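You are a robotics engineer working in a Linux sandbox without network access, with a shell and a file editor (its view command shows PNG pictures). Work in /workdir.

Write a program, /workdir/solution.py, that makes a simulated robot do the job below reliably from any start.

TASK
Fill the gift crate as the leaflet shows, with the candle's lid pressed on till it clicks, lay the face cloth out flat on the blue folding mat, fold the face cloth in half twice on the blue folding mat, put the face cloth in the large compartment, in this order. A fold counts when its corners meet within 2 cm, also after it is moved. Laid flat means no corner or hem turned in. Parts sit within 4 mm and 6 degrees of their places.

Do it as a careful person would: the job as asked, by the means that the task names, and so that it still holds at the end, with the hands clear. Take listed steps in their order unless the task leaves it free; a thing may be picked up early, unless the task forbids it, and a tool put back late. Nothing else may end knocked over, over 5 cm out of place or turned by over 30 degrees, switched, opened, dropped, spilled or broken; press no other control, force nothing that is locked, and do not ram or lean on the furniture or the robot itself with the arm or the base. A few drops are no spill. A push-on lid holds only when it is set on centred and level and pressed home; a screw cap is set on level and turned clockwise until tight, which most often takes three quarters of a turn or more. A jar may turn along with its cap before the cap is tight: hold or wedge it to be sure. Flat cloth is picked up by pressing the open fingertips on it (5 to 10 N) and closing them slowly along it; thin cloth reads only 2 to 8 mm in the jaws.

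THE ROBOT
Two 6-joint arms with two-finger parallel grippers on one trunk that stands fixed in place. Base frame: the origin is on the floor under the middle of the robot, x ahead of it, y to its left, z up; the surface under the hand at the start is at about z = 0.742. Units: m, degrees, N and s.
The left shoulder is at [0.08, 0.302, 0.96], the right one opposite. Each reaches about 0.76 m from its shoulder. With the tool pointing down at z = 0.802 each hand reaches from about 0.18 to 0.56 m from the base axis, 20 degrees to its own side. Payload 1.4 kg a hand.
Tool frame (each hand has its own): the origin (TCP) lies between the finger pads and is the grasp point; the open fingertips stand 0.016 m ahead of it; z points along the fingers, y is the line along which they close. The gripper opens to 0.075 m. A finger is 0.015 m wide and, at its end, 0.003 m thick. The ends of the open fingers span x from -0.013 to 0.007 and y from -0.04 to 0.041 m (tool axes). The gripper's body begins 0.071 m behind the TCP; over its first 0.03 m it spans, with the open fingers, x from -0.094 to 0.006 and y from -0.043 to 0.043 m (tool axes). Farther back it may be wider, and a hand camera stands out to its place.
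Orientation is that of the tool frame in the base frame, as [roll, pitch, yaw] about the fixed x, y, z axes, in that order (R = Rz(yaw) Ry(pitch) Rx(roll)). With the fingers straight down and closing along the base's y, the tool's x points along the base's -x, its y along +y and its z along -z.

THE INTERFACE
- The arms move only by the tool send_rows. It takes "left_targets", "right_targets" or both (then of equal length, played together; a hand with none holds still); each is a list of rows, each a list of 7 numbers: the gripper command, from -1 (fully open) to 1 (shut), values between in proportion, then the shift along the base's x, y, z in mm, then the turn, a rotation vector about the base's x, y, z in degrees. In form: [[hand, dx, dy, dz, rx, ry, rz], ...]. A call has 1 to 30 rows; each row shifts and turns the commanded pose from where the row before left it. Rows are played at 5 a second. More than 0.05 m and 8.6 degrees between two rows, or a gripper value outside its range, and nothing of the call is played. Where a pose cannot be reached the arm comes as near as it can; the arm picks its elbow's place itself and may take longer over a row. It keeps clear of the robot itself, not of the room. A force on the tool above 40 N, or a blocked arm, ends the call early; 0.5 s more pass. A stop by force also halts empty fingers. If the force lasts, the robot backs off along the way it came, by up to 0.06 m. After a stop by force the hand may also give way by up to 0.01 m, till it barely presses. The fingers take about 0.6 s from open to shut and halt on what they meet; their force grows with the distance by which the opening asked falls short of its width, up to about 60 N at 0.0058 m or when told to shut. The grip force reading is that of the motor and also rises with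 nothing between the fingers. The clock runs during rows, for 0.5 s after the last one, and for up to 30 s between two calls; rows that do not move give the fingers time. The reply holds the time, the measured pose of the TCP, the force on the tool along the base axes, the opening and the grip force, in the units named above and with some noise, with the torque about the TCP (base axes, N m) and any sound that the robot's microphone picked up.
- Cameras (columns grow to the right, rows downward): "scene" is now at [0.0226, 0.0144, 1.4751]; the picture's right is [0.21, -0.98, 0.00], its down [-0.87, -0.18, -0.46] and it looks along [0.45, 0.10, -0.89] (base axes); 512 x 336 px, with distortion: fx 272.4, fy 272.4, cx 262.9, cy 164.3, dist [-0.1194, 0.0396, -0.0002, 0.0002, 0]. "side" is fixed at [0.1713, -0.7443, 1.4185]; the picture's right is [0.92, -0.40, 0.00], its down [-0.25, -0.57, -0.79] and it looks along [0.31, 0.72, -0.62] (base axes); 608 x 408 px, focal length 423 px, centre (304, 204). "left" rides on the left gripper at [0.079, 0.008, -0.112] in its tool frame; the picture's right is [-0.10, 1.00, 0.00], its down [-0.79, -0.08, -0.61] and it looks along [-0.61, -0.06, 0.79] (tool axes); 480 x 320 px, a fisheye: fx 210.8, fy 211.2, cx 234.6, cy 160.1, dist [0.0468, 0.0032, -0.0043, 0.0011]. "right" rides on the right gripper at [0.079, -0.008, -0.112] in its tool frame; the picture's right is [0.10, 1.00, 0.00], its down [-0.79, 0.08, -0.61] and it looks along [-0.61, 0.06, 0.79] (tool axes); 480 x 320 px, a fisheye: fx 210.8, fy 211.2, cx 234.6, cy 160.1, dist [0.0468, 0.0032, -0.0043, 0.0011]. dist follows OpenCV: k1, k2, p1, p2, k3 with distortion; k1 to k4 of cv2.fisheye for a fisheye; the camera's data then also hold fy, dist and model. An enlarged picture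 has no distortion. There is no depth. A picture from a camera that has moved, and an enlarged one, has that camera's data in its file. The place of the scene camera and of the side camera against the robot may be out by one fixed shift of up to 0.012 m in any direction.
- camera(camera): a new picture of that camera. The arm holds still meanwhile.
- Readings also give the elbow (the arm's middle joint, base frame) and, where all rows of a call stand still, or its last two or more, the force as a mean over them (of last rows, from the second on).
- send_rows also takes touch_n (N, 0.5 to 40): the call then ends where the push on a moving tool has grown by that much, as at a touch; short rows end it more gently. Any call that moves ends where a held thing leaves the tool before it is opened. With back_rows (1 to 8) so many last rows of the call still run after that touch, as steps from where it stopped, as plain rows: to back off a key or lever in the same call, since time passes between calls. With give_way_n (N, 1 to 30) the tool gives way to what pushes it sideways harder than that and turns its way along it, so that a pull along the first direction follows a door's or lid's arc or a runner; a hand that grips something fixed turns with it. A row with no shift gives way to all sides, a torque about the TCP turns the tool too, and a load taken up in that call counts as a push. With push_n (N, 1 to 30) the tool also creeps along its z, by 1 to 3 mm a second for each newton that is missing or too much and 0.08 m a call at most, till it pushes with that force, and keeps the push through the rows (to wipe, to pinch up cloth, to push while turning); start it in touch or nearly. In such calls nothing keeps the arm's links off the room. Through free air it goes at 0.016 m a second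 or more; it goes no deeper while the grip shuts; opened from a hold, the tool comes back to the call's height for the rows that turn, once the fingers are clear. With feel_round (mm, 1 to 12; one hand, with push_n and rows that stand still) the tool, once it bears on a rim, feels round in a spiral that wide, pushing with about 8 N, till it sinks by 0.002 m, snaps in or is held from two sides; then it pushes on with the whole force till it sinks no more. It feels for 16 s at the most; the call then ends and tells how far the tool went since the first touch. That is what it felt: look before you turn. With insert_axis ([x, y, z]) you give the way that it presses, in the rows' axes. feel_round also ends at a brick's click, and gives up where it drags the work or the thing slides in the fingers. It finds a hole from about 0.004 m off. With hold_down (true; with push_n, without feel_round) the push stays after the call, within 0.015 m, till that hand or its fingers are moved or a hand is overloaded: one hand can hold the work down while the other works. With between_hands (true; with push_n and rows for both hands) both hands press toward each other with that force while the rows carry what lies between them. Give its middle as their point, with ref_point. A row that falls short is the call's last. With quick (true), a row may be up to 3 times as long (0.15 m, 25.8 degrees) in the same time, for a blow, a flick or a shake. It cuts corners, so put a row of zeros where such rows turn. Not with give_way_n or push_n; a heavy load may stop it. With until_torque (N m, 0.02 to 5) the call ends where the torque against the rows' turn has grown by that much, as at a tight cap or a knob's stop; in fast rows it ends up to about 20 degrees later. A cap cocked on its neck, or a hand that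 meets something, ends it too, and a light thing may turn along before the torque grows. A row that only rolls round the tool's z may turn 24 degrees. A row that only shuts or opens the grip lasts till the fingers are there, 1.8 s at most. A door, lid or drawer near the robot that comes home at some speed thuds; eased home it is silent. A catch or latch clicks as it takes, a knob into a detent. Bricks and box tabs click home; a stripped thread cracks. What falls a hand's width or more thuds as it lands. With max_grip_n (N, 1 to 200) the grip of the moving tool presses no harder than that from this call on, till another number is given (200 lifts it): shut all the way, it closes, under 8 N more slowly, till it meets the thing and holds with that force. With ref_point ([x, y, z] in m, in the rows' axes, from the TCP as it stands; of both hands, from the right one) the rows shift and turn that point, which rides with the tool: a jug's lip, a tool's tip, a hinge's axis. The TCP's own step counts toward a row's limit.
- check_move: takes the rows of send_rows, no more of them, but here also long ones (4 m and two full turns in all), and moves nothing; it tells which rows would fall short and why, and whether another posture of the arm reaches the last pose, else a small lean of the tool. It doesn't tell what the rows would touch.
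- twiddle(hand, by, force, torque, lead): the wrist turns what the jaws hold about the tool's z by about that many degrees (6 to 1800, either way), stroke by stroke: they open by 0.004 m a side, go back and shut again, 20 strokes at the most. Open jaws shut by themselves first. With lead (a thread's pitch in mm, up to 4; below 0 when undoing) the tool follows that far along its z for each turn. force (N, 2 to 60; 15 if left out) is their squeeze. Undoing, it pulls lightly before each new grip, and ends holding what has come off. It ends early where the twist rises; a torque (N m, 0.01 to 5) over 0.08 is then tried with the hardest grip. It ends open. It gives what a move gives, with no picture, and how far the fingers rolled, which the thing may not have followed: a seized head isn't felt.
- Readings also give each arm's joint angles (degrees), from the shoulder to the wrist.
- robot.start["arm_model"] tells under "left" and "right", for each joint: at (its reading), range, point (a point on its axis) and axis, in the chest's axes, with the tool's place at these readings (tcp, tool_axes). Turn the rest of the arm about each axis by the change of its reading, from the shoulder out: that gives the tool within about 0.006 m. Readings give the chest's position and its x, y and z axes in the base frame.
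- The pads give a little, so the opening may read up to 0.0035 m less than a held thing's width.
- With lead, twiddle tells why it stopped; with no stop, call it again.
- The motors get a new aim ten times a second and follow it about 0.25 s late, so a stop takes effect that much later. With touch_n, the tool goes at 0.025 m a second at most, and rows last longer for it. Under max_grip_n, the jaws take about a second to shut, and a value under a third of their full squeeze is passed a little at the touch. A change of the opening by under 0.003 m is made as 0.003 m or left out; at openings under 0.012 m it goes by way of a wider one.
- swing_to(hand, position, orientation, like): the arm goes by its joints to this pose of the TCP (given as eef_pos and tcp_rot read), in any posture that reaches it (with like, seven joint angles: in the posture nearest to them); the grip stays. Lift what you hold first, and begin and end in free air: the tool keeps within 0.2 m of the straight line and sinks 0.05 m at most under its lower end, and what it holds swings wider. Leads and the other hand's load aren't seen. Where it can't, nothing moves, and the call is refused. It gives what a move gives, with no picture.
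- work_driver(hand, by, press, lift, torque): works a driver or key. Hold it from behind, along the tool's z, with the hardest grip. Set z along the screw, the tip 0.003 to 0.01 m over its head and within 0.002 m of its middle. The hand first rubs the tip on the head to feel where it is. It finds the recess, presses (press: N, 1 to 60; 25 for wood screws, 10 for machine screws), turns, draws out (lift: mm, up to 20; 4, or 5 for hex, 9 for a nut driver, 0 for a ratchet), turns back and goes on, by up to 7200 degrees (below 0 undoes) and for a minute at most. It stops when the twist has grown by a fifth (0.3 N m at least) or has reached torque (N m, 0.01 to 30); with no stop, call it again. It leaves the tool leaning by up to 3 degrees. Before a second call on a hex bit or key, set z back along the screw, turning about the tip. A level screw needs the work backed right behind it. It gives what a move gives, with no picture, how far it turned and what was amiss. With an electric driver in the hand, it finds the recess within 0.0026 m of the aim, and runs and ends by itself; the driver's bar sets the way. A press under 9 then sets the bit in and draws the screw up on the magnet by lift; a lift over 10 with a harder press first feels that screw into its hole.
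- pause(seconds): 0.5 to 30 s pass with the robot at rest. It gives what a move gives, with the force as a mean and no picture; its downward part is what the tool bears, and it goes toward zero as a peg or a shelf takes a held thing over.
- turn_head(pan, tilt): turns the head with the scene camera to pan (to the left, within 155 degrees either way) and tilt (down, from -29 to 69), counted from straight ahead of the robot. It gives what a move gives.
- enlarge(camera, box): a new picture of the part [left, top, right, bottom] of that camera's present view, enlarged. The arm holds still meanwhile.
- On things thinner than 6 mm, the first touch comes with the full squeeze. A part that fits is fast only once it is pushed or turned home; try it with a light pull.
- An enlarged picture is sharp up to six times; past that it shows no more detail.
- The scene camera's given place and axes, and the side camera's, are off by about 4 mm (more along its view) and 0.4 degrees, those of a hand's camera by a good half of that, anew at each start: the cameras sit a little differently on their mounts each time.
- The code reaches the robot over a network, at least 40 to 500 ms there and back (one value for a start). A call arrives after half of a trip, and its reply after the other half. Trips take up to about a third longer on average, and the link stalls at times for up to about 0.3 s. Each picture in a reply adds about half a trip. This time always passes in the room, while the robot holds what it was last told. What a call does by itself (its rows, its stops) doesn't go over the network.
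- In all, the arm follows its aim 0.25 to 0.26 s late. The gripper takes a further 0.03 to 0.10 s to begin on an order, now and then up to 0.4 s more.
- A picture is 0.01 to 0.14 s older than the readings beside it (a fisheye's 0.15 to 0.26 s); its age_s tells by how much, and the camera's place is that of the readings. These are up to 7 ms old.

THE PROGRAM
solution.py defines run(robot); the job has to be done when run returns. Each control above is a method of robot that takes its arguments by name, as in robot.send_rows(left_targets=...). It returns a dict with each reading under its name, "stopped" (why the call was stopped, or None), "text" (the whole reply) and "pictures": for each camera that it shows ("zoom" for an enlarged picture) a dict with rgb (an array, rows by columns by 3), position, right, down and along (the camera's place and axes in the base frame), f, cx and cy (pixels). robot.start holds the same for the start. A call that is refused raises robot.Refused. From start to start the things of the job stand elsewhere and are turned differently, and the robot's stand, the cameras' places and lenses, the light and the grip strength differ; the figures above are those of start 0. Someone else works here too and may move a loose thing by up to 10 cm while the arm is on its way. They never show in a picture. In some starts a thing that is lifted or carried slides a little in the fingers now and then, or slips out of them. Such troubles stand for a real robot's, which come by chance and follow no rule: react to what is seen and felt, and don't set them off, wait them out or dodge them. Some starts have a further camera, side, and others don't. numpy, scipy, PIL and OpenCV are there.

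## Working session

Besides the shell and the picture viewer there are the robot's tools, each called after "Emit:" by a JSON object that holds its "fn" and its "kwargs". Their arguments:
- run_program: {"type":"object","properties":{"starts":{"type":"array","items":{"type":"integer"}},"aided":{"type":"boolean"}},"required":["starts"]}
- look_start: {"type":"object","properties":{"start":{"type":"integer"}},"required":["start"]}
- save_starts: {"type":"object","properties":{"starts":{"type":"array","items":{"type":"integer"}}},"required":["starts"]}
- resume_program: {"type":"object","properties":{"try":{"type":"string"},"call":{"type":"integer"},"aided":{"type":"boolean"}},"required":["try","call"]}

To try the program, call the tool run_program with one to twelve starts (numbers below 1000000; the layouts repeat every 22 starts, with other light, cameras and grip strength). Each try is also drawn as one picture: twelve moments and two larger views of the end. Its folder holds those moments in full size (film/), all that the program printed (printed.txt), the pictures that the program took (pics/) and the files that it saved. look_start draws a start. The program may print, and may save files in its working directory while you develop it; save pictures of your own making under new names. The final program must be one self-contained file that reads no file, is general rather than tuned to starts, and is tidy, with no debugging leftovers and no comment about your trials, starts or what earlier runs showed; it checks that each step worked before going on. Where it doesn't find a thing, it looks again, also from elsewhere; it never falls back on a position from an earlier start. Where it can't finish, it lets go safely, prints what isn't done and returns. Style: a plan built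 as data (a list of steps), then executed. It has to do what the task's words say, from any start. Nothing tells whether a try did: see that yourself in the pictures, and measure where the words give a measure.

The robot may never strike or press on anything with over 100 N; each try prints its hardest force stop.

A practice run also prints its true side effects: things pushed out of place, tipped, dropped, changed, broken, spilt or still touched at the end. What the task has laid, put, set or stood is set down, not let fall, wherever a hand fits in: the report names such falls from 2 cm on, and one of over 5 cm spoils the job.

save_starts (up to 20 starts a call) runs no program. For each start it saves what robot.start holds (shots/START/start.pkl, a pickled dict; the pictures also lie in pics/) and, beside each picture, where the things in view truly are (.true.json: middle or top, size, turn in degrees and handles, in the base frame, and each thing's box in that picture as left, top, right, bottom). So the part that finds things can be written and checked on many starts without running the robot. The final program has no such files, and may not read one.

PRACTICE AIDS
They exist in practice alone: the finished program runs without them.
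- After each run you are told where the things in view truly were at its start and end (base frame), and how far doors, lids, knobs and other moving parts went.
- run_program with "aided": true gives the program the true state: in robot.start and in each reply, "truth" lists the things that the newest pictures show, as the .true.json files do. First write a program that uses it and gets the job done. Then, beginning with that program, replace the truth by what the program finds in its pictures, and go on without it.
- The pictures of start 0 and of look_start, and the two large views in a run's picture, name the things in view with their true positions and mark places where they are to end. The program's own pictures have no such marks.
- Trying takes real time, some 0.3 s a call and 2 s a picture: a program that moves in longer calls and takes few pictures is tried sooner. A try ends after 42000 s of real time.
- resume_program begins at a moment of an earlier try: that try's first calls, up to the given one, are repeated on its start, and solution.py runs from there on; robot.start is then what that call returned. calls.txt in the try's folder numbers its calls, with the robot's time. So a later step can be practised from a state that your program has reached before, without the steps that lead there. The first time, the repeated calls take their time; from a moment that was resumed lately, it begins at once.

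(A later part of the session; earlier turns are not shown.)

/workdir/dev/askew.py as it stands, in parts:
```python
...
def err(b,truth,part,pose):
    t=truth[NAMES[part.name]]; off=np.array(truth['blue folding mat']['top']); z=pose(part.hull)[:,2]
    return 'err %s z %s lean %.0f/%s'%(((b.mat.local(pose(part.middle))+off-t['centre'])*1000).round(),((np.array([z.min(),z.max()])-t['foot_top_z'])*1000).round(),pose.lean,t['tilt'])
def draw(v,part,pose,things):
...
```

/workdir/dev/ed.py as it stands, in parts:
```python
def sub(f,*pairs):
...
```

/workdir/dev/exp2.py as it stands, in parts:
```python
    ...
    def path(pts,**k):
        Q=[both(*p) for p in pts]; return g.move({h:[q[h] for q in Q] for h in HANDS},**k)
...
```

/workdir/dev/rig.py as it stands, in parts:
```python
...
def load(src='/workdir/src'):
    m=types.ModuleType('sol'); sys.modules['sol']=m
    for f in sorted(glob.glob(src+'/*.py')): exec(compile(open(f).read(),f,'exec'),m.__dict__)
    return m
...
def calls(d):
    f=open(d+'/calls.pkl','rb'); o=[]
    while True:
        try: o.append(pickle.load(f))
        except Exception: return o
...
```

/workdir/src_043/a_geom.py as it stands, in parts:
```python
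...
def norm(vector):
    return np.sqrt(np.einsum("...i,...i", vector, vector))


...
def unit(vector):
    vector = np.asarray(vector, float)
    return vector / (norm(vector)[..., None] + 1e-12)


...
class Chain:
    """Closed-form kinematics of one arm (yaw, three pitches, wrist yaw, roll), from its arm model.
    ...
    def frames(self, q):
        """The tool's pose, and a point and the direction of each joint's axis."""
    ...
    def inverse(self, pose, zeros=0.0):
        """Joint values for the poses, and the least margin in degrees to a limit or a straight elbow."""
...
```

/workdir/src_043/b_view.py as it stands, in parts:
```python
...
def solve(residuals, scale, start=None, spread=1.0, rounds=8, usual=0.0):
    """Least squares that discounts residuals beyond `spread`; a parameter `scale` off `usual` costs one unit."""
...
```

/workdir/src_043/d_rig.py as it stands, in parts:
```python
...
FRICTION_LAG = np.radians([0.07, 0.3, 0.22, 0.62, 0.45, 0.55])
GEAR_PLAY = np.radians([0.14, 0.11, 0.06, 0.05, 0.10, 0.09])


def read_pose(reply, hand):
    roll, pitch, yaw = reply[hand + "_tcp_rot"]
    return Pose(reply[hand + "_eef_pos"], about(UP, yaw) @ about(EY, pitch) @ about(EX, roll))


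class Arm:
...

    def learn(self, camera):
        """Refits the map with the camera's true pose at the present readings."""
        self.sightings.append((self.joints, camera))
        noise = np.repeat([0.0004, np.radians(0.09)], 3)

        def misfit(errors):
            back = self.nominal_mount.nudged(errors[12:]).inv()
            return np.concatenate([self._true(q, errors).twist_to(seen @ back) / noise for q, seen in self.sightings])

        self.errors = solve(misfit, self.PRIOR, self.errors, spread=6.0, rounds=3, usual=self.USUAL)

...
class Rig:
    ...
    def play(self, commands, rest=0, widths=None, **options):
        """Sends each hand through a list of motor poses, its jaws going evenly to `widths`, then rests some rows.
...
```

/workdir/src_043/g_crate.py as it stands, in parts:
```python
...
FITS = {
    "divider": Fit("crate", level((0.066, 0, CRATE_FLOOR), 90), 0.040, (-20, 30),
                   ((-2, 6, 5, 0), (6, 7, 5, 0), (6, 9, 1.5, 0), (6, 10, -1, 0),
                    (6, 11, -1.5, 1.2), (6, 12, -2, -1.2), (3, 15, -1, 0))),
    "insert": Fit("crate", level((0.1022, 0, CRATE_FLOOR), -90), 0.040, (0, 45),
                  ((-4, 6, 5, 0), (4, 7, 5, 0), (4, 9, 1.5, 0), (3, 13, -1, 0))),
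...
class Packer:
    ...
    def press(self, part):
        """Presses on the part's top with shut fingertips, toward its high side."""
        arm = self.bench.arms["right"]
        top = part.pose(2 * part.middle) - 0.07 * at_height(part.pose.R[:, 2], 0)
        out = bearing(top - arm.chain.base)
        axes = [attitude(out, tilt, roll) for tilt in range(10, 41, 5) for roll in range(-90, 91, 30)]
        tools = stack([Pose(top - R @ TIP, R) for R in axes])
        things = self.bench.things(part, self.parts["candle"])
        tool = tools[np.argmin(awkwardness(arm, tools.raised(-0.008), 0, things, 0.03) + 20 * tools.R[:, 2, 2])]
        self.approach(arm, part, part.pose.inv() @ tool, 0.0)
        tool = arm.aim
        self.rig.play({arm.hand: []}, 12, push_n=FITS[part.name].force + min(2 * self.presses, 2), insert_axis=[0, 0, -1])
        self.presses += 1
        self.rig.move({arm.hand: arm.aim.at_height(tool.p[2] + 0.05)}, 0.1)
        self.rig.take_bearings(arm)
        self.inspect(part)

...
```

```bash
cd /workdir; for r in 022 030 031 035 039 040 043 045; do for d in runs/${r}_start*; do [ -f $d/log.txt ] || continue; c=$(grep -h "HOME candle" $d/log.txt | head -1 | sed 's/.*HOME candle//' | cut -c1-120); p=$(sed -n '/PACK candle/,/HOME candle/p' $d/log.txt | grep -c PRESS); l=$(grep -h "HOME lid" $d/log.txt | head -1 | sed "s/.*centre': //" | cut -c1-50); echo "${d#runs/} P$p $c | $l"; done; done | sed "s/'centre': //; s/'yaw': [-0-9.]*, //g; s/'foot_top_z'/ft/; s/'tilt'/t/g" | cut -c1-170; grep -n "HOLES\|\"candle\"\|\"lid\"" src/c_parts.py | head
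```

```text
022_start264 P0  [ 0.  -0.   0.5] {[0.485, -0.3, 0.78], t: 1, ft: [0.758, 0.803]} | 
022_start265 P0  [-0.  -0.   0.5] {[0.586, -0.447, 0.78], t: 1, ft: [0.758, 0.803]} | [0.586, -0.446, 0.801], t: 0, '
022_start266 P0  [ 0.  -0.   2.3] {[0.586, -0.299, 0.783], t: 1, ft: [0.76, 0.805]} | [0.586, -0.298, 0.801], t: 0, '
022_start267 P0  [ 0.   0.  -0.4] {[0.536, -0.25, 0.78], t: 0, ft: [0.758, 0.802]} | [0.536, -0.249, 0.801], t: 0, '
022_start269 P0  [ 0. -0.  2.] {[0.486, -0.447, 0.783], t: 1, ft: [0.761, 0.805]} | [0.486, -0.447, 0.801], t: 0, 
022_start270 P0  [ 0.  -0.   2.5] {[0.587, -0.301, 0.782], t: 1, ft: [0.759, 0.804]} | [0.587, -0.3, 0.801], t: 0, 'f
022_start273 P1  [ 0.  -0.   2.4] {[0.586, -0.35, 0.78], t: 0, ft: [0.758, 0.802]} | [0.586, -0.348, 0.801], t: 0, '
022_start276 P0  | 
022_start277 P0  [-0.  -0.   0.5] {[0.584, -0.429, 0.781], t: 1, ft: [0.759, 0.804]} | [0.584, -0.43, 0.801], t: 0, 'f
022_start280 P0  [ 0.  -0.   1.8] {[0.584, -0.448, 0.783], t: 0, ft: [0.761, 0.805]} | [0.586, -0.448, 0.801], t: 0, 
022_start283 P0  [-0. -0.  3.] {[0.585, -0.397, 0.784], t: 1, ft: [0.761, 0.806]} | [0.586, -0.396, 0.801], t: 0, 'fo
022_start284 P0  [ 0.  -0.   0.7] {[0.536, -0.251, 0.781], t: 1, ft: [0.758, 0.803]} | 
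030_start352 P0  [ 0. -0.  0.] {[0.486, -0.3, 0.78], t: 1, ft: [0.758, 0.802]} | [0.486, -0.3, 0.801], t: 0, 'fo
030_start354 P0  [-0.  -0.   2.8] {[0.586, -0.3, 0.784], t: 1, ft: [0.762, 0.806]} | 
030_start355 P0  [ 0.  -0.   2.8] {[0.536, -0.251, 0.784], t: 1, ft: [0.762, 0.807]} | [0.536, -0.249, 0.801], t: 0, '
030_start356 P0  [-0.  -0.   0.2] {[0.536, -0.251, 0.781], t: 1, ft: [0.758, 0.804]} | [0.536, -0.248, 0.801], t: 0, '
030_start357 P0  [ 0.   0.  -0.2] {[0.485, -0.448, 0.78], t: 1, ft: [0.758, 0.803]} | [0.486, -0.447, 0.801], t: 0, 
030_start358 P0  [-0.  -0.   0.7] {[0.589, -0.299, 0.781], t: 1, ft: [0.758, 0.803]} | [0.589, -0.298, 0.801], t: 0, '
030_start361 P0  [-0.  -0.   0.8] {[0.585, -0.351, 0.781], t: 1, ft: [0.758, 0.803]} | [0.586, -0.349, 0.801], t: 0, '
030_start363 P0  [ 0.   0.  -0.1] {[0.487, -0.25, 0.78], t: 1, ft: [0.758, 0.802]} | [0.487, -0.25, 0.801], t: 0, '
030_start365 P0  [ 0.  -0.   1.5] {[0.599, -0.462, 0.782], t: 1, ft: [0.76, 0.805]} | [0.598, -0.462, 0.801], t: 0, '
030_start366 P0  [-0.  -0.   2.4] {[0.536, -0.397, 0.783], t: 1, ft: [0.76, 0.805]} | [0.536, -0.396, 0.801], t: 0, '
030_start371 P0  [-0.  -0.   0.7] {[0.586, -0.397, 0.78], t: 1, ft: [0.758, 0.803]} | [0.586, -0.396, 0.801], t: 0, '
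030_start372 P0  [ 0.  -0.   0.2] {[0.536, -0.252, 0.781], t: 1, ft: [0.758, 0.803]} | [0.536, -0.251, 0.801], t: 0, 
031_start374 P0  [-0.  -0.   0.2] {[0.484, -0.3, 0.78], t: 0, ft: [0.758, 0.802]} | [0.486, -0.3, 0.801], t: 0, 'fo
031_start375 P1  [-0.  -0.   1.7] {[0.586, -0.447, 0.78], t: 0, ft: [0.758, 0.802]} | [0.586, -0.447, 0.801], t: 0, '
031_start381 P0  [-0. -0.  1.] {[0.586, -0.397, 0.781], t: 1, ft: [0.759, 0.803]} | [0.586, -0.396, 0.801], t: 0, '
031_start382 P0  [ 0.  0. -0.] {[0.536, -0.3, 0.78], t: 1, ft: [0.758, 0.803]} | [0.536, -0.298, 0.801], t: 0, 
031_start384 P0  [-0.  -0.   0.2] {[0.586, -0.398, 0.78], t: 1, ft: [0.758, 0.803]} | [0.586, -0.397, 0.801], t: 0, '
031_start386 P0  [-0.  -0.   1.8] {[0.536, -0.398, 0.783], t: 1, ft: [0.76, 0.805]} | [0.536, -0.396, 0.801], t: 0, '
031_start387 P1  [-0.  -0.  -0.4] {[0.642, -0.488, 0.78], t: 0, ft: [0.758, 0.802]} | [0.625, -0.487, 0.801], t: 45, '
031_start389 P0  [-0. -0.  1.] {[0.536, -0.301, 0.782], t: 1, ft: [0.76, 0.805]} | [0.536, -0.299, 0.801], t: 0, '
031_start390 P0  [-0.  -0.   0.3] {[0.586, -0.449, 0.781], t: 1, ft: [0.759, 0.803]} | [0.586, -0.448, 0.801], t: 0, 
031_start391 P0  [-0.  -0.   0.7] {[0.536, -0.251, 0.781], t: 1, ft: [0.759, 0.804]} | [0.536, -0.25, 0.801], t: 0, 'fo
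031_start392 P0  [-0.  -0.   1.1] {[0.536, -0.302, 0.783], t: 1, ft: [0.761, 0.806]} | [0.536, -0.3, 0.801], t: 0, 'fo
031_start395 P0  [ 0. -0.  2.] {[0.586, -0.394, 0.782], t: 0, ft: [0.76, 0.805]} | [0.587, -0.393, 0.801], t: 0, '
035_start441 P1  [-0.  -0.   1.9] {[0.586, -0.447, 0.78], t: 0, ft: [0.758, 0.802]} | [0.587, -0.447, 0.801], t: 0, '
035_start442 P0  [ 0.  -0.   0.7] {[0.586, -0.299, 0.781], t: 1, ft: [0.759, 0.803]} | [0.586, -0.297, 0.801], t: 0, '
035_start443 P0  [-0.  -0.   2.1] {[0.535, -0.251, 0.783], t: 0, ft: [0.761, 0.806]} | [0.536, -0.25, 0.801], t: 0, 'f
035_start444 P0  [ 0.  -0.   0.2] {[0.536, -0.252, 0.78], t: 1, ft: [0.758, 0.803]} | [0.537, -0.25, 0.801], t: 0, 'f
035_start445 P1  [-0.  -0.   0.7] {[0.483, -0.449, 0.78], t: 0, ft: [0.758, 0.802]} | [0.484, -0.448, 0.801], t: 0, 
035_start446 P0  [-0.  -0.   0.4] {[0.586, -0.298, 0.78], t: 1, ft: [0.758, 0.803]} | [0.586, -0.297, 0.801], t: 0, '
035_start449 P0  [-0.  -0.   1.3] {[0.586, -0.349, 0.782], t: 1, ft: [0.76, 0.805]} | [0.586, -0.348, 0.801], t: 0, '
035_start451 P0  [-0.  0. -0.] {[0.486, -0.25, 0.78], t: 0, ft: [0.758, 0.802]} | [0.486, -0.249, 0.801], t: 0, 
035_start453 P0  | 
035_start454 P0  [ 0.   0.  -0.1] {[0.536, -0.398, 0.78], t: 1, ft: [0.758, 0.803]} | [0.536, -0.396, 0.801], t: 0, '
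035_start459 P0  [-0.  -0.   2.6] {[0.586, -0.397, 0.782], t: 1, ft: [0.76, 0.805]} | [0.586, -0.396, 0.801], t: 0, '
035_start460 P1  [ 0.  -0.   1.7] {[0.536, -0.251, 0.78], t: 0, ft: [0.758, 0.802]} | [0.536, -0.25, 0.801], t: 0, 'f
039_start496 P0  [-0.  -0.   0.2] {[0.536, -0.398, 0.78], t: 1, ft: [0.758, 0.803]} | [0.537, -0.397, 0.801], t: 0, '
039_start497 P0  | 
039_start498 P0  | 
039_start499 P0  [-0.  -0.   1.2] {[0.536, -0.304, 0.782], t: 2, ft: [0.759, 0.805]} | [0.537, -0.301, 0.801], t: 0, '
039_start500 P0  | 
039_start501 P0  | 
039_start502 P0  [ 0.  0. -0.] {[0.535, -0.301, 0.78], t: 1, ft: [0.758, 0.802]} | [0.536, -0.299, 0.801], t: 0, '
039_start503 P0  [-0.  -0.   1.1] {[0.586, -0.398, 0.781], t: 0, ft: [0.759, 0.803]} | [0.586, -0.397, 0.801], t: 0, 'f
039_start504 P0  | 
039_start505 P0  [-0.  -0.   0.3] {[0.586, -0.397, 0.78], t: 1, ft: [0.758, 0.803]} | [0.586, -0.396, 0.801], t: 0, '
039_start506 P0  | 
039_start507 P0  [-0. -0.  1.] {[0.587, -0.448, 0.78], t: 1, ft: [0.758, 0.803]} | [0.587, -0.448, 0.801], t: 0, '
040_start508 P0  | 
040_start510 P0  | 
040_start511 P0  | 
040_start512 P0  | 
040_start513 P0  | 
040_start515 P0  | 
040_start519 P0  | 
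040_start521 P0  | 
040_start523 P0  | 
040_start524 P0  | 
040_start526 P0  | 
040_start528 P0  | 
043_start529 P0  [-0.  -0.   3.5] {[0.586, -0.447, 0.784], t: 1, ft: [0.761, 0.806]} | [0.586, -0.447, 0.801], t: 0, '
043_start530 P0  [-0.  -0.   0.1] {[0.587, -0.301, 0.78], t: 1, ft: [0.758, 0.803]} | [0.587, -0.299, 0.801], t: 0, '
043_start531 P0  [ 0. -0.  1.] {[0.535, -0.25, 0.782], t: 2, ft: [0.759, 0.805]} | [0.537, -0.248, 0.801], t: 0, '
043_start532 P0  [-0.   0.  -0.1] {[0.535, -0.25, 0.78], t: 1, ft: [0.758, 0.803]} | [0.536, -0.247, 0.801], t: 0, '
043_start533 P0  [ 0.   0.  -0.4] {[0.487, -0.445, 0.78], t: 0, ft: [0.758, 0.802]} | [0.487, -0.445, 0.801], t: 0, 
043_start534 P0  [-0.  -0.   0.8] {[0.588, -0.301, 0.781], t: 0, ft: [0.759, 0.803]} | [0.588, -0.299, 0.801], t: 0, '
043_start535 P0  [-0.  -0.   0.3] {[0.591, -0.385, 0.78], t: 1, ft: [0.758, 0.803]} | [0.59, -0.384, 0.801], t: 0, 'f
043_start536 P0  [-0.  -0.   1.7] {[0.535, -0.302, 0.783], t: 1, ft: [0.76, 0.805]} | [0.536, -0.3, 0.801], t: 0, 'f
043_start537 P0  [-0.  -0.   2.5] {[0.585, -0.35, 0.784], t: 1, ft: [0.762, 0.806]} | [0.586, -0.348, 0.801], t: 0, '
043_start538 P1  [-0.  -0.   1.8] {[0.586, -0.398, 0.78], t: 0, ft: [0.758, 0.802]} | [0.586, -0.397, 0.801], t: 0, '
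043_start539 P0  [ 0.   0.  -0.1] {[0.486, -0.251, 0.78], t: 1, ft: [0.758, 0.802]} | [0.486, -0.25, 0.801], t: 0, '
043_start540 P0  [-0.  -0.   0.3] {[0.536, -0.399, 0.781], t: 2, ft: [0.758, 0.803]} | [0.536, -0.397, 0.801], t: 0, '
045_start572 P0  [-0.  -0.   0.5] {[0.486, -0.3, 0.782], t: 1, ft: [0.759, 0.804]} | [0.486, -0.3, 0.801], t: 0, 'fo
045_start574 P0  [-0.  -0.   1.3] {[0.587, -0.3, 0.782], t: 1, ft: [0.76, 0.805]} | [0.586, -0.298, 0.801], t: 0, '
045_start576 P0  [ 0.  -0.   0.1] {[0.536, -0.251, 0.78], t: 0, ft: [0.758, 0.802]} | [0.537, -0.249, 0.801], t: 0, '
045_start577 P0  [-0. -0.  0.] {[0.482, -0.448, 0.78], t: 1, ft: [0.758, 0.803]} | [0.484, -0.447, 0.801], t: 0, 
045_start578 P0  [-0.  -0.   2.2] {[0.585, -0.3, 0.784], t: 1, ft: [0.762, 0.807]} | 
045_start580 P0  [ 0.  -0.   0.8] {[0.535, -0.305, 0.781], t: 1, ft: [0.759, 0.804]} | [0.536, -0.303, 0.801], t: 0, 
045_start583 P0  [ 0.  -0.   0.2] {[0.486, -0.251, 0.78], t: 2, ft: [0.758, 0.803]} | [0.486, -0.25, 0.801], t: 0, '
045_start585 P1  [-0. -0.  1.] {[0.584, -0.451, 0.783], t: 3, ft: [0.76, 0.807]} | 
045_start587 P0  | 
045_start589 P0  [-0. -0.  0.] {[0.536, -0.251, 0.78], t: 0, ft: [0.758, 0.802]} | [0.536, -0.249, 0.801], t: 0, 'f
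045_start591 P0  [-0.  -0.   0.3] {[0.587, -0.397, 0.78], t: 1, ft: [0.758, 0.803]} | [0.587, -0.396, 0.801], t: 0, 'f
045_start592 P0  [ 0.  -0.   0.2] {[0.535, -0.257, 0.781], t: 0, ft: [0.759, 0.803]} | [0.535, -0.257, 0.801], t: 0, 
134:HOLES = {"shower gel": (-74.2, 14.8), "lotion": (-38.6, 14.8), "lip balm": (-8.0, 9.8),
135:         "bath salts": (25.6, 17.8), "candle": (69.2, 19.8)}
149:             rims=[cylinder(radius, (12, 26), x) for x, radius in HOLES.values()],
150:             holes=[cylinder(radius, (12, 60), x) for x, radius in HOLES.values()]),
155:        Part("candle", "gold", candle + [cylinder(17.6, (30, 44))], candle, [cylinder(16.4, (40, 44))]),
156:        Part("lid", "gold", [cylinder(19.6, (0, 12.7))]))}
270:    axes = {"crate": [], "divider": [], "lid": [], "insert": [UP, EX, EY]}.get(part.name, [EY])
```

```bash
cd /workdir; sed -n '/^class Chain/,$p' src/a_geom.py; cat > dev/presses2.py <<'E'
import sys; sys.path.insert(0,'/workdir/dev')
from rig import *
S=load()
K=np.array([430,430,430,20,20,20.])
for run in sys.argv[1:]:
  for d in sorted(glob.glob(f'/workdir/runs/{run}_start*')):
    if not os.path.exists(d+'/calls.pkl'): continue
    C=calls(d); st=C[0][2]
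    if 'arm_model' not in st: continue
    ch=S.Chain(st['arm_model']['right'],np.array(st['chest position']))
    for j,c in enumerate(C):
        if c[0]=='send_rows' and 'insert_axis' in c[1] and c[1].get('push_n',0)>20:
            a,b=C[j-1][2],c[2]
            P=S.read_pose(a,'right'); q=ch.inverse(P)[0]
            pose,pts,ax=ch.frames(q); J=np.cross(ax,pose(S.TIP)-pts).T
            Cm=J@np.diag(1/K)@J.T
            F=np.array(b.get('right_mean force',b['right_wrist_force'])); F1=np.array(b['right_wrist_force'])
            o=(P.p-[0.08,-0.302,0])[:2]; r=np.linalg.norm(o); o/=r; s=np.array([-o[1],o[0]])
            f=np.linalg.solve(Cm,[0,0,1.]); v=Cm@[0,0,-1.]
            print(d.split('/')[-1],'r %.3f'%r,'meas %.2f %.2f'%(F[:2]@o/F[2],F[:2]@s/F[2]),'last %.2f %.2f (%.0f)'%(F1[:2]@o/F1[2],F1[:2]@s/F1[2],F1[2]),'model %.2f %.2f  k %.2f'%(f[:2]@o/f[2],f[:2]@s/f[2],f[2]/1000),'| axis out %.1f side %.1f z %.1f mm'%(28e3*v[:2]@o,28e3*v[:2]@s,28e3*v[2]),'tool z out %.2f side %.2f'%(P.R[:2,2]@o,P.R[:2,2]@s))
E
python3 dev/presses2.py 043 045
```

```text
class Chain:
    """Closed-form kinematics of one arm (yaw, three pitches, wrist yaw, roll), from its arm model.

    Joint values are in radians, counted from the posture in which the model was given.
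    """

    STRAIGHT = np.cos(np.radians(15))

    def __init__(self, model, chest):
        used = [i for i, axis in enumerate(model["axis"]) if norm(axis) > 0.5]
        self.axes = unit(np.array(model["axis"])[used])
        self.points = np.array(model["point"])[used] + chest
        self.tool = Pose(np.array(model["tcp"]) + chest, orthonormal(np.array(model["tool_axes"]).T))
        self.limits = np.radians(np.array(model["range"])[used] - np.array(model["at"])[used, None])
        self.base = self.points[0]
        self.side = unit(at_height(self.axes[1], 0))
        self.axes[1:4] = self.side
        self.axes[5] = self.tool.R[:, 2] * np.sign(self.axes[5] @ self.tool.R[:, 2])
        self.out = np.cross(self.side, UP)
        roll_axis = self.tool.R[:, 2]
        wrist = self.points[5] + roll_axis * ((self.points[4] - self.points[5]) @ roll_axis)
        wrist -= self.side * ((wrist - self.base) @ self.side)
        self.points[4:] = wrist
        self.wrist = self.tool.local(wrist)
        flat = (self.points[1:5] - self.base) @ (UP + 1j * self.out)
        self.shoulder, self.links = flat[0], np.diff(flat)

    def frames(self, q):
        """The tool's pose, and a point and the direction of each joint's axis."""
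        R, t = np.eye(3), np.zeros(3)
        points, axes = np.empty((6, 3)), np.empty((6, 3))
        for i in range(6):
            points[i], axes[i] = R @ self.points[i] + t, R @ self.axes[i]
            R = R @ rotation(self.axes[i] * q[i])
            t = points[i] - R @ self.points[i]
        return Pose(t, R) @ self.tool, points, axes

    def forward(self, q):
        return self.frames(q)[0]

    def inverse(self, pose, zeros=0.0):
        """Joint values for the poses, and the least margin in degrees to a limit or a straight elbow."""
        wrist = pose.R @ self.wrist + pose.p - self.base
        out = unit(wrist * (1, 1, 0))
        side, plane, first_plane = np.cross(UP, out), UP + 1j * out, UP + 1j * self.out
        x, y, z = np.moveaxis(pose.R, -1, 0)
        x0, y0, z0 = self.tool.R.T
        pitch = np.angle(dot(z, plane) / (z0 @ first_plane))
        span = dot(wrist, plane) - self.shoulder - self.links[2] * np.exp(1j * pitch)
        upper, fore = np.abs(self.links[:2])
        cosine = (abs(span) ** 2 - upper ** 2 - fore ** 2) / (2 * upper * fore)
        bend = np.arccos(np.clip(cosine, -1, self.STRAIGHT))
        lift = np.angle(span) - np.angle(upper + fore * np.exp(1j * bend))
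        shoulder = lift - np.angle(self.links[0])
        elbow = lift + bend - np.angle(self.links[1]) - shoulder
        hinge0 = self.axes[4]
        hinge = (np.conj((hinge0 @ first_plane) * np.exp(1j * pitch))[..., None] * plane).real
        q = np.stack([np.arctan2(out @ self.side, out @ self.out) * self.axes[0, 2],
                      shoulder, elbow, pitch - shoulder - elbow,
                      (np.arcsin(np.clip(dot(z, side), -1, 1)) - np.arcsin(z0 @ self.side))
                      * np.sign(np.cross(hinge0, z0) @ self.side),
                      np.angle((hinge0 @ (x0 + 1j * y0)) / dot(hinge, x + 1j * y)) * np.sign(self.axes[5] @ z0)], -1)
        q = q - zeros
        return q, np.minimum(self.margin(q), np.degrees(0.7 * bend - 10 * np.maximum(cosine - self.STRAIGHT, 0)) - 10.5)

    def margin(self, q):
        return np.degrees(np.minimum(q - self.limits[:, 0], self.limits[:, 1] - q).min(-1))

    def clip(self, q):
        return np.clip(q, self.limits[:, 0] + 0.003, self.limits[:, 1] - 0.003)
043_start529 r 0.523 meas -0.29 -0.15 last -0.28 -0.16 (28) model -0.36 -0.19  k 1.46 | axis out -32.6 side -10.0 z -32.9 mm tool z out 0.26 side 0.01
043_start530 r 0.507 meas -0.22 -0.17 last -0.24 -0.18 (28) model -0.23 -0.17  k 1.44 | axis out -21.5 side -9.7 z -26.0 mm tool z out 0.13 side -0.02
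043_start531 r 0.460 meas -0.16 -0.14 last -0.16 -0.17 (27) model -0.20 -0.16  k 1.73 | axis out -19.5 side -9.0 z -21.7 mm tool z out 0.19 side -0.00
043_start532 r 0.456 meas -0.15 -0.17 last -0.15 -0.15 (28) model -0.14 -0.15  k 1.69 | axis out -13.7 side -8.6 z -19.8 mm tool z out 0.14 side -0.01
043_start533 r 0.433 meas -0.05 -0.04 last -0.10 -0.07 (27) model -0.12 -0.10  k 1.86 | axis out -11.8 side -6.0 z -17.0 mm tool z out 0.18 side 0.01
043_start534 r 0.505 meas -0.31 -0.16 last -0.31 -0.16 (28) model -0.30 -0.17  k 1.54 | axis out -28.3 side -9.1 z -28.3 mm tool z out 0.20 side -0.02
043_start535 r 0.514 meas -0.23 -0.14 last -0.24 -0.15 (28) model -0.27 -0.18  k 1.43 | axis out -24.8 side -10.3 z -28.1 mm tool z out 0.17 side 0.00
043_start536 r 0.456 meas -0.15 -0.18 last -0.14 -0.21 (28) model -0.18 -0.17  k 1.72 | axis out -17.3 side -9.7 z -21.1 mm tool z out 0.17 side 0.01
043_start537 r 0.508 meas -0.22 -0.18 last -0.28 -0.16 (28) model -0.35 -0.18  k 1.52 | axis out -31.8 side -9.3 z -31.2 mm tool z out 0.24 side -0.01
043_start538 r 0.510 meas -0.25 -0.15 last -0.27 -0.15 (28) model -0.28 -0.18  k 1.47 | axis out -26.0 side -10.0 z -28.0 mm tool z out 0.17 side -0.00
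043_start538 r 0.514 meas -0.24 -0.14 last -0.24 -0.15 (29) model -0.27 -0.18  k 1.44 | axis out -25.1 side -9.9 z -27.9 mm tool z out 0.16 side -0.01
043_start539 r 0.409 meas -0.07 -0.01 last -0.10 -0.02 (28) model -0.14 -0.03  k 2.13 | axis out -14.1 side -1.5 z -15.1 mm tool z out 0.23 side 0.03
043_start540 r 0.465 meas -0.15 -0.15 last -0.17 -0.16 (28) model -0.20 -0.19  k 1.68 | axis out -18.9 side -10.3 z -22.4 mm tool z out 0.19 side 0.03
045_start572 r 0.408 meas -0.08 -0.00 last -0.08 -0.02 (28) model -0.17 -0.00  k 2.20 | axis out -17.8 side -0.1 z -15.8 mm tool z out 0.27 side -0.00
045_start574 r 0.505 meas -0.23 -0.12 last -0.28 -0.08 (28) model -0.23 -0.17  k 1.46 | axis out -21.8 side -9.6 z -25.8 mm tool z out 0.14 side -0.02
045_start576 r 0.458 meas -0.16 -0.17 last -0.16 -0.18 (28) model -0.15 -0.15  k 1.69 | axis out -14.5 side -8.6 z -20.0 mm tool z out 0.15 side -0.01
045_start577 r 0.430 meas -0.08 -0.07 last -0.08 -0.10 (27) model -0.12 -0.10  k 1.89 | axis out -12.0 side -6.1 z -16.8 mm tool z out 0.19 side 0.01
045_start578 r 0.503 meas -0.17 -0.11 last -0.25 -0.12 (26) model -0.30 -0.17  k 1.55 | axis out -28.7 side -8.9 z -28.3 mm tool z out 0.20 side -0.03
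045_start580 r 0.454 meas -0.12 -0.15 last -0.15 -0.16 (28) model -0.18 -0.17  k 1.74 | axis out -17.2 side -9.5 z -20.8 mm tool z out 0.17 side 0.01
045_start583 r 0.408 meas -0.07 -0.02 last -0.09 -0.01 (28) model -0.13 -0.03  k 2.13 | axis out -13.6 side -1.4 z -15.0 mm tool z out 0.22 side 0.03
045_start585 r 0.534 meas -0.17 -0.07 last -0.19 -0.11 (21) model -0.40 -0.18  k 1.47 | axis out -36.2 side -9.0 z -35.1 mm tool z out 0.28 side -0.02
045_start585 r 0.527 meas -0.03 -0.04 last -0.14 -0.05 (14) model -0.39 -0.17  k 1.50 | axis out -35.9 side -8.5 z -34.2 mm tool z out 0.28 side -0.03
045_start589 r 0.457 meas -0.16 -0.18 last -0.13 -0.18 (28) model -0.16 -0.17  k 1.69 | axis out -15.1 side -9.6 z -20.6 mm tool z out 0.16 side 0.01
045_start591 r 0.515 meas -0.21 -0.11 last -0.29 -0.11 (27) model -0.30 -0.21  k 1.43 | axis out -26.9 side -11.3 z -30.0 mm tool z out 0.20 side 0.03
045_start592 r 0.456 meas -0.04 -0.00 last -0.05 -0.01 (29) model -0.12 -0.02  k 1.72 | axis out -12.7 side -1.4 z -17.9 mm tool z out 0.21 side 0.03
```

```bash
cd /workdir; for d in runs/0{22,30,31,35,39,40,43,45}_start*; do [ -f $d/log.txt ] || continue; n=$(grep -c "SLIDE lid" $d/log.txt); s=${d##*start}; [ $n -gt 0 ] && echo "${d#runs/} L$((s%22)) slides $n: $(grep "SLIDE lid" $d/log.txt | head -1 | cut -c1-130)"; done; sed -n '/PACK lip balm/,$p' runs/045_start587/log.txt | cut -c1-190 | head -50
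```

```text
022_start277 L13 slides 3: [349 512s]  SLIDE lid right [14.1  2.  13. ] [ 0.78  0.26 -0.57] [ -0. -60.   0.] to [ 0.708 -0.143  0.74 ] 0
022_start283 L19 slides 5: [231 352s]  SLIDE lid left [15.4 -0.6 13. ] [ 0.86 -0.07 -0.5 ] [-60.   0.   0.] to [0.722 0.243 0.74 ] 0
030_start365 L13 slides 2: [248 399s]  SLIDE lid right [14.2  2.  13. ] [ 0.78  0.25 -0.57] [ -0. -60.   0.] to [ 0.724 -0.147  0.74 ] 0
030_start371 L19 slides 6: [223 346s]  SLIDE lid left [14.4 -0.5 13. ] [ 0.86 -0.07 -0.5 ] [-60.   0.   0.] to [0.721 0.238 0.74 ] 0
031_start387 L13 slides 2: [385 607s]  SLIDE lid right [14.1  2.  13. ] [ 0.78  0.26 -0.57] [ -0. -60.   0.] to [ 0.714 -0.143  0.74 ] 0
035_start459 L19 slides 7: [239 433s]  SLIDE lid left [14.4 -0.6 13. ] [ 0.86 -0.09 -0.5 ] [-60.   0.   0.] to [0.72  0.228 0.74 ] 0
039_start503 L19 slides 6: [288 433s]  SLIDE lid left [14.4 -0.5 13. ] [ 0.86 -0.07 -0.5 ] [-60.   0.   0.] to [0.715 0.239 0.74 ] 0
045_start585 L13 slides 48: [289 557s]  SLIDE lid right [14.1  2.  13. ] [ 0.78  0.26 -0.57] [ -0. -60.   0.] to [ 0.718 -0.141  0.74 ] 0
045_start591 L19 slides 1: [267 429s]  SLIDE lid left [14.4 -0.6 13. ] [ 0.86 -0.08 -0.5 ] [-60.   0.   0.] to [0.726 0.229 0.74 ] 0
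[64 82s] PACK lip balm
[64 82s]  PICK lip balm left hd 10 tilt 50 -> hd -40 tilt 50 tip [ 5.5  0.  50. ] w 0.018 final False
[65 90s]    travel l [0.68  0.366 0.837] m 21.6 lag [ 0.03  0.14  0.06 -0.58  0.28  0.52] o 0.0331
[66 90s]    track lip balm q 0.79 moved [-0.1 -0.   0.7] 0.3° err [0.8 0.3 0.4] lean 0.3/0
[67 92s]    guide l z 0.8021 off [-0.8 -0.9 -1.1] [-0.1  0.1  0.1] F [-1. -0.  1.] o 0.0331
[67 92s]  SEIZE
[68 94s]    grip {'left': (0.0, 0.0169, 34.9)}
[68 94s]  SET_DOWN
[69 96s]   ! send_rows stopped in row 5 (left hand): the held thing left the tool; the commanded pose is now the measured one []
[69 96s] PRINT lip balm: a hand was stopped on its way: stopped in row 5 (left hand): the held thing left the tool; the commanded pose is now the measured one
[69 96s]  FREE_HANDS
[71 98s]    grip {'left': (0.012, 0.012, 0.1)}
[72 99s]  FIND crate
[74 102s]    track crate q 0.87 moved [ 0.1 -0.1 -0.2] 0.0° err [ 0.9 -0.3 -0.9] yaw -0.2 lean 0.0/0
[74 102s]  FIND lip balm
[75 102s]    track lip balm q 0.15 moved [-4.2  2.4 -0. ] 0.0° err [-234.3 -596.9   41.4] lean 0.2/90
[81 102s]    spot lip balm q 0.71 err [ 0.5  0.4 -0.2] lean 90.0/90
[81 102s]    spot lip balm q 0.69 err [ 0.6  0.4 -0.2] lean 90.0/90
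[82 102s]    track lip balm q 0.89 moved [-1.2 -0.7  1.4] 1.5° err [-3.6 -1.8  4.2] lean 91.4/90
[82 102s]    track lip balm q 0.87 moved [ 13.1   6.9 -13.7] 4.0° err [-25.3 -12.8  26.1] lean 93.6/90
[82 102s]    track lip balm q 0.87 moved [ 7.3  3.8 -7.6] 15.4° err [-16.5  -8.3  17.2] lean 92.7/90
[82 102s]    track lip balm q 0.87 moved [ 7.3  3.8 -7.6] 2.9° err [-16.5  -8.3  17.2] lean 92.6/90
[82 102s]    track lip balm q 0.88 moved [ 7.6  4.  -7.9] 20.6° err [-16.2  -8.2  16.9] lean 92.6/90
[82 102s]    track lip balm q 0.87 moved [ 7.4  3.9 -7.7] 2.9° err [-16.4  -8.3  17.1] lean 92.6/90
[82 102s]    track lip balm q 0.80 moved [-1.7 -1.1  2.3] 2.2° err [-4.1 -2.3  5. ] lean 88.0/90
[82 102s]    track lip balm q 0.79 moved [ 11.5   5.9 -11.7] 4.5° err [-27.  -13.8  28.1] lean 86.0/90
[82 102s]    track lip balm q 0.79 moved [ 6.   3.  -5.9] 14.9° err [-17.9  -9.2  18.9] lean 86.8/90
[82 102s]    track lip balm q 0.78 moved [ 6.1  3.  -6. ] 3.5° err [-17.8  -9.1  18.7] lean 86.9/90
[82 102s]    track lip balm q 0.61 moved [ 4.2  4.4 -8.8] 11.5° err [-19.6  -7.8  16. ] lean 97.1/90
[82 102s]    track lip balm q 0.78 moved [ 6.  3. -6.] 3.5° err [-17.8  -9.1  18.8] lean 86.9/90
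[82 102s]    track lip balm q 0.88 moved [-1.2 -0.6  1.3] 0.2° err [-1.5 -0.7  2. ] lean 91.2/90
[82 102s]    track lip balm q 0.88 moved [-0.9 -0.6  1.2] 1.6° err [-2.1 -1.1  2.6] lean 91.2/90
[82 102s]    track lip balm q 0.88 moved [-1.  -0.6  1.3] 1.6° err [-2.2 -1.1  2.7] lean 91.3/90
[82 102s]    track lip balm q 0.88 moved [-0.9 -0.6  1.2] 1.6° err [-2.1 -1.1  2.7] lean 91.2/90
[82 102s]    track lip balm q 0.88 moved [-1.  -0.6  1.3] 1.6° err [-2.2 -1.1  2.8] lean 91.3/90
[82 102s]    track lip balm q 0.88 moved [-0.7 -0.6  1.1] 2.6° err [-2.6 -1.3  3.1] lean 91.3/90
[82 102s]    track lip balm q 0.78 moved [-1.2 -0.7  1.4] 0.2° err [-1.5 -1.   2.4] lean 88.2/90
[82 102s]    track lip balm q 0.78 moved [-1.1 -0.7  1.4] 1.4° err [-2.3 -1.4  3.2] lean 88.1/90
[82 102s]    track lip balm q 0.88 moved [-0.2 -0.1  0.2] 0.1° err [-0.3 -0.2  0.8] lean 91.0/90
[82 102s]    track lip balm q 0.88 moved [-0.2 -0.1  0.2] 0.2° err [-0.3 -0.2  0.9] lean 91.0/90
[82 102s]    track lip balm q 0.89 moved [-0.2 -0.1  0.2] 0.2° err [-0.3 -0.2  0.9] lean 91.1/90
[82 102s]    track lip balm q 0.88 moved [-0.2 -0.1  0.2] 0.3° err [-0.4 -0.2  0.9] lean 91.1/90
[82 102s]    track lip balm q 0.89 moved [-0.1 -0.1  0.1] 0.0° err [-0.5 -0.2  1. ] lean 91.1/90
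[82 102s]    track lip balm q 0.78 moved [ 0.1 -0.1  0.3] 0.6° err [-0.3 -0.3  1.1] lean 88.4/90
[83 102s]    track lip balm q 0.88 moved [-1.1 -0.7  1.2] 1.4° err [-3.4 -1.8  4. ] lean 91.4/90
[83 102s]    track lip balm q 0.87 moved [ 13.2   6.9 -13.8] 3.9° err [-25.2 -12.8  26. ] lean 93.5/90
[83 102s]    track lip balm q 0.88 moved [ 7.3  3.8 -7.7] 15.4° err [-16.4  -8.3  17.1] lean 92.7/90
[83 102s]    track lip balm q 0.87 moved [ 7.4  3.8 -7.7] 2.9° err [-16.4  -8.3  17. ] lean 92.6/90
[83 102s]    track lip balm q 0.87 moved [ 7.6  3.9 -8. ] 20.6° err [-16.1  -8.2  16.8] lean 92.6/90
[83 102s]    track lip balm q 0.87 moved [ 7.4  3.8 -7.7] 2.9° err [-16.4  -8.3  17.1] lean 92.6/90
```

```bash
cd /workdir; cp -r src src_045; cat > dev/e46.py <<'E'
import sys; sys.path.insert(0,'dev')
from ed import sub
sub('src/d_rig.py',
"""GEAR_PLAY = np.radians([0.14, 0.11, 0.06, 0.05, 0.10, 0.09])
""","""GEAR_PLAY = np.radians([0.14, 0.11, 0.06, 0.05, 0.10, 0.09])

# the joints' stiffness in newton metres per radian
STIFFNESS = np.array([430, 430, 430, 20, 20, 20])
""",
"""    def learn(self, camera):
""","""    def way_to_press(self):
        \"\"\"The way to move the command for a nearly upright push of the soft joints, and the share of that push along the way.\"\"\"
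        pose, points, axes = self.chain.frames(self.joints)
        levers = np.cross(axes, pose.p - points)
        give = levers.T / STIFFNESS @ levers
        way = unit(give @ -UP * (0.75, 0.75, 1))
        force = np.linalg.solve(give, way)
        return way, force @ way / -force[2]

    def learn(self, camera):
""")
sub('src/g_crate.py',
"""        tool = arm.aim
        self.rig.play({arm.hand: []}, 12, push_n=FITS[part.name].force + min(2 * self.presses, 2), insert_axis=[0, 0, -1])
""","""        tool, (way, share) = arm.aim, arm.way_to_press()
        self.rig.play({arm.hand: []}, 20, push_n=share * (FITS[part.name].force + 2 * min(self.presses, 2)), insert_axis=way.tolist())
""")
E
python3 dev/e46.py; cat dev/x_whole.py; cat dev/drops.py; sed -n 1,200p src/f_bench.py
```

```text
from clothlog import *
def whole(rec,seconds=900,troubles=9,keep=None,extra=None):
    b=begin(rec,seconds,troubles); say=log_cloth(rec,b,False); B=S.Bench; w=rec.wrap
    if extra: extra(rec,b,say)
    for n in('spread','fold','stow'): w(S.Folder,n,pre=lambda f,*a,n=n:(rec.log(n.upper(),*a),save_state(rec,b)))
    for n in('by_two_corners','by_top_corners','by_one_corner','by_diagonal','by_tip'): w(S.Folder,n,pre=lambda f,*a,n=n:rec.log(' ',n,*[getattr(k,'__name__',k) for k in a],'len %.0f'%(1000*f.outline.longest_way()[1])))
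    w(S.Outline,'fold_error',post=lambda r,*a:rec.log('  fold_error %.1f'%(1000*r)))
    w(S.Packer,'pack',pre=lambda k,n:save_state(rec,b))
    def once(r): S.Bench=B; return b
    if keep:
        mp=S.make_plan; S.make_plan=lambda *a:[mp(*a)[i] for i in keep]
    S.Bench=once; S.run(rec)
CLOTH=(0,1,11,12,13,14)
def extra(rec,b,say):
    force={'f2':START%3!=0,'st':True}; fe=S.Outline.fold_error; F=S.Folder; fo,st=F.fold,F.stow; now=['']
    def err(o,L):
        e=fe(o,L)
        if L==4 and force.get(now[0]): force[now[0]]=False; rec.log('  FORCED'); return .05
        return e
    S.Outline.fold_error=err
    F.fold=lambda f,L:(now.__setitem__(0,'f%d'%L),fo(f,L)); F.stow=lambda f:(now.__setitem__(0,'st'),st(f))
@trial
def run(rec):
    whole(rec,1500,12)
"""practice drops: opens the jaws at a random row of a carry"""
from clothlog import *
FINAL=[]
def arm_drops(rec,b,drops,p=.6,seed=0):
    rng=np.random.default_rng(START+seed); orig=S.Rig.call; seen={}
    def call(rig,control,**k):
        for h,a in rig.arms.items():
            rows=k.get(h+'_targets') if control=='send_rows' else None
            if rows and a.load and drops.get(a.load.name,0)>0 and len(rows)>=7 and np.abs(np.array(rows)[:,1:3].sum(0)).max()>50:
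                n=a.load.name
                if FINAL[0]() or rng.random()<p:
                    drops[n]-=1; i=rng.integers(2,max(3,min(len(rows)-3,16))); g=max(-1,1-2*(a.opening+.007)/.075)
                    k={key:[list(r) for r in v[:i+3]] if key.endswith('targets') else v for key,v in k.items()}
                    for r in k[h+'_targets'][i:]: r[0]=g
                    orig(rig,control,**k); reply=orig(rig,'send_rows',**{h+'_targets':[[1,0,0,0,0,0,0]]*3})
                    rec.log('DROP',n,h,'row',i,'of',len(rows),'at',a.pose.p.round(3)); return {**reply,'stopped':'the held thing left the tool'}
        return orig(rig,control,**k)
    S.Rig.call=call
def start(rec,seconds=900,troubles=20):
    b=begin(rec,seconds,troubles); k=S.Packer(b); FINAL[:]=[lambda:k.carry is not None and k.carry.final]
    if rec.start['clock']<1: b.calibrate(); b.survey()
    return b,k
def lies(rec,n):
    t=rec.truth[NAMES[n]]; c=rec.truth['gift crate']['centre']
    rec.log('LIES',n,'rel crate',((np.array(t['centre'])-(c[0],c[1],.74))*1000).round(),'yaw',t['yaw'],'tilt',t['tilt'],t['foot_top_z'])


# ---------------------------------------------------------------- the workplace

PARKED = {hand: Pose((0.26, 0.50 * SIDE[hand], 0.95), attitude(0, 10)) for hand in HANDS}
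HEAD_TILT = 54
SURE, LIKELY = 0.68, 0.5

# hand poses for calibration: offset from the mat's middle (y toward the hand's side), inward heading, tilt
CALIBRATION = (((-0.02, 0.16, 0.14), 40, 10), ((0.06, 0.16, 0.12), 0, 25), ((0.11, 0.16, 0.12), 35, 35),
               ((0.0, 0.15, 0.12), 95, 15), ((-0.07, 0.15, 0.12), 40, 25))


class Bench:
    """Knows what stands where on the table, and takes the hands about among it."""

    def __init__(self, robot):
        self.rig = Rig(robot)
        self.arms = self.rig.arms
        self.parts = make_parts()
        self.fixtures = {"trunk": Part("trunk", "", [box((0, 160), 420, (700, 970))], pose=Pose()),
                         "holder": Part("holder", "", [box(45, 25, (0, 17))], holes=[box(50, 7, (5, 30))]),
                         "leaflet": Part("leaflet", "white", [box(3, 210, (0, 300))]),
                         "heap": Part("heap", "cloth", [cylinder(90, (0, 35)), cylinder(60, (0, 55))])}
        self.mat = None

    def things(self, *but):
        return [thing for thing in (*self.parts.values(), *self.fixtures.values())
                if thing.pose is not None and thing not in but]

    def find_mat(self):
        """Finds the mat and fixes the head camera's seat by its grid. Returns points of bare table."""
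        rig = self.rig
        rig.move(PARKED)
        table = CHART[100:350:10, 80:620:10].reshape(-1, 3) + TABLE_Z * UP
        for pan in (0, 15, -15):
            whole = rig.turn_head(pan, HEAD_TILT)
            rig.balance("scene", whole, table)
            rough = rough_mat(whole)
            if rough is None:
                continue
            view = rig.look("scene", rough([(x, y, 0) for x in (-0.18, 0.18) for y in (-0.19, 0.19)]))
            camera = locate_camera(view, rough, 0.015, 1.5)
            if camera is not None:
                seen = view.reported @ camera.inv() @ rough
                self.mat = level(view.on_plane(view.project(seen.p), MAT_Z), seen.yaw)
                rig.head_seat = view.reported.inv() @ self.mat @ rough.inv() @ camera
                self.note_fixtures(rig.place_camera("scene", whole))
                return table[whole.lookup(shrink(whole.mask("table"), 5), whole.project(table))]
        raise Failed("the folding mat is not to be seen")

    def note_fixtures(self, view):
        foot = leaflet_foot(view, self.mat)
        self.fixtures["leaflet"].pose = foot and foot @ Pose(R=about(EY, 15))
        cloth = CHART[largest_blob(shrink(chart_of(view, view.mask("cloth"), TABLE_Z + 0.02), 5))]
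        self.fixtures["heap"].pose = level(at_height(cloth.mean(0), TABLE_Z)) if len(cloth) else None

    def calibrate(self):
        """Ties the head camera and both arms to the mat's grid."""
        table = self.find_mat()
        for index, (offset, heading, tilt) in enumerate(CALIBRATION * 2):
            poses = {}
            for hand, arm in self.arms.items():
                pose = Pose(self.mat(np.multiply(offset, (1, SIDE[hand], 1 + index // 5 * 0.3))),
                            attitude(-heading * SIDE[hand], tilt))
                nearer = stack([pose.shifted(-0.01 * step * EX) for step in range(20)])
                poses[hand] = nearer[np.argmax(arm.margin(nearer) > 5)]
            self.rig.move(poses, ease=4)
            for hand, arm in self.arms.items():
                view = self.rig.look(hand)
                if index == 0:
                    self.rig.balance(hand, view, table)
                camera = locate_camera(view, self.mat)
                if camera is not None:
                    arm.learn(camera)
            if index >= 4 and all(len(arm.sightings) >= 4 for arm in self.arms.values()):
                return
        raise Failed("the hand cameras can't make out the mat's grid")

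    def travel(self, targets, widths=None, ease=0):
        """Takes the hands over everything to their targets; a hand with no target is parked."""
        paths = {}
        for hand, arm in self.arms.items():
            target = targets.get(hand, PARKED[hand])
            if hand in targets or norm(target.p - arm.aim.p) > 0.01:
                paths[hand] = plan_way(arm, target, self.things(arm.load))
        stopped = paths and self.rig.move(paths, ease=ease, widths=widths)
        if stopped:
            raise Failed(f"a hand was stopped on its way: {stopped}")

    def hover(self, arm, pose, width=None):
        """Takes the hand to the pose and lets it come to rest there."""
        self.travel({arm.hand: pose}, {arm.hand: arm.width if width is None else width}, ease=4)
        self.rig.come_to_rest(arm)

    def settle(self, part, pose):
        """Notes the part's pose; what is seated in it goes along."""
        for other in self.parts.values():
            if other.seated_in is part:
                self.settle(other, pose @ part.pose.inv() @ other.pose)
        part.pose = pose

    def close_look(self, part, poses, leeway=None):
        """The best sighting of the part near one of the poses in an enlarged picture from the head."""
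        view = self.rig.look("scene", poses[0](part.hull), 0.035)
        leeway = doubt(5, 1, 0, 4 * part.shows_yaw(poses[0])) if leeway is None else leeway
        return best_of(track(view, part, pose, leeway, self.things()) for pose in poses)

    def accept(self, part, sighting, least=LIKELY):
        """Notes where the part is if the sighting is good enough; returns whether it is."""
        good = sighting is not None and sighting.quality > least
        if good:
            self.settle(part, sighting.pose)
        return good

    def tiles(self, x=0.12):
        return [self.rig.look("scene", self.mat([(x, y + 0.2, 0), (x, y - 0.2, 0), (x + 0.24, y, 0.03), (x - 0.27, y, 0)]))
                for y in (0.38, 0, -0.38)]

    def outlooks(self):
        """Sets of pictures of the table: from the head, from the head turned to each side, and from the hands."""
        self.travel({})
        yield self.tiles() + self.tiles(-0.08)
        yield [self.rig.look("scene")]
        for hand, side in SIDE.items():
            self.travel({hand: Pose((0.36, 0.05 * side, 0.95), attitude(0, 20))})
            self.rig.turn_head(35 * side, HEAD_TILT)
            views = [self.rig.look("scene", (x, 0.58 * side, TABLE_Z), 0.16) for x in (0.35, 0.65)]
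            self.rig.turn_head(0, HEAD_TILT)
            yield views
        for heading in (-25, 25):
            self.travel({hand: Pose((0.5, 0.3 * side, 0.93), attitude(heading * side, 10)) for hand, side in SIDE.items()})
            views = [self.rig.look(hand) for hand in HANDS]
            self.travel({})
            yield views

    def search(self, part, views):
        """Close sightings of whatever may be the part in these pictures."""
        others = self.things(part)
        if part.name == "divider" and self.fixtures["holder"].pose:
            blinds = self.things(part, self.parts["crate"])
            rough = [pose for fallen in (False, True) for pose in rough_poses(views, part, blinds, fallen)[:1]]
            return [fit_patch(self.rig.look("scene", pose(part.hull), 0.06), part, pose, others) for pose in rough]
        rough = []
        for fallen in (False,) if part.name == "crate" else (False, True):
            spotted = sorted(filter(None, (spot(view, part, others, fallen) for view in views)), key=lambda sighting: -sighting.evidence)
            rough += [sighting.pose for sighting in spotted if sighting.quality > 0.35][:2]
        if part.name == "crate":
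            return [self.close_look(part, [pose]) for pose in rough]
        return [fit_edges(self.rig.look("scene", pose(part.hull), 0.045), part, pose, others) for pose in rough]

    def find(self, part, *guesses, mistrust=0.0):
        """Looks for the part where it was, then at the guesses and all over the table, any way up. Mistrust makes it look longer."""
        self.travel({})
        best = part.pose and self.close_look(part, [part.pose])
        if self.accept(part, best, SURE + mistrust):
            return
        best = best_of([best] + [self.close_look(part, [pose]) for pose in guesses])
        for views in self.outlooks():
            best = best_of([best] + self.search(part, views))
            if self.accept(part, best, 0.6 + mistrust):
                return
        if not self.accept(part, best):
            raise Failed(f"the {part.name} is not to be seen")

    def survey(self):
        """Brings the poses of the crate and the loose parts up to date, as far as they show from the head."""
        self.travel({})
        views = self.tiles()
        loose = [part for part in self.parts.values() if not part.seated_in]
        # a part that stands behind another shows more surely once the other is known
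        for _ in range(2):
            loose = [part for part in loose
                     if not self.accept(part, best_of(spot(view, part, self.things()) for view in views), SURE)]
        for part in loose:
            if part.pose is None:
                self.find(part)
        divider = self.parts["divider"]
        if not divider.seated_in:
            self.fixtures["holder"].pose = divider.pose.at_height(TABLE_Z)
```

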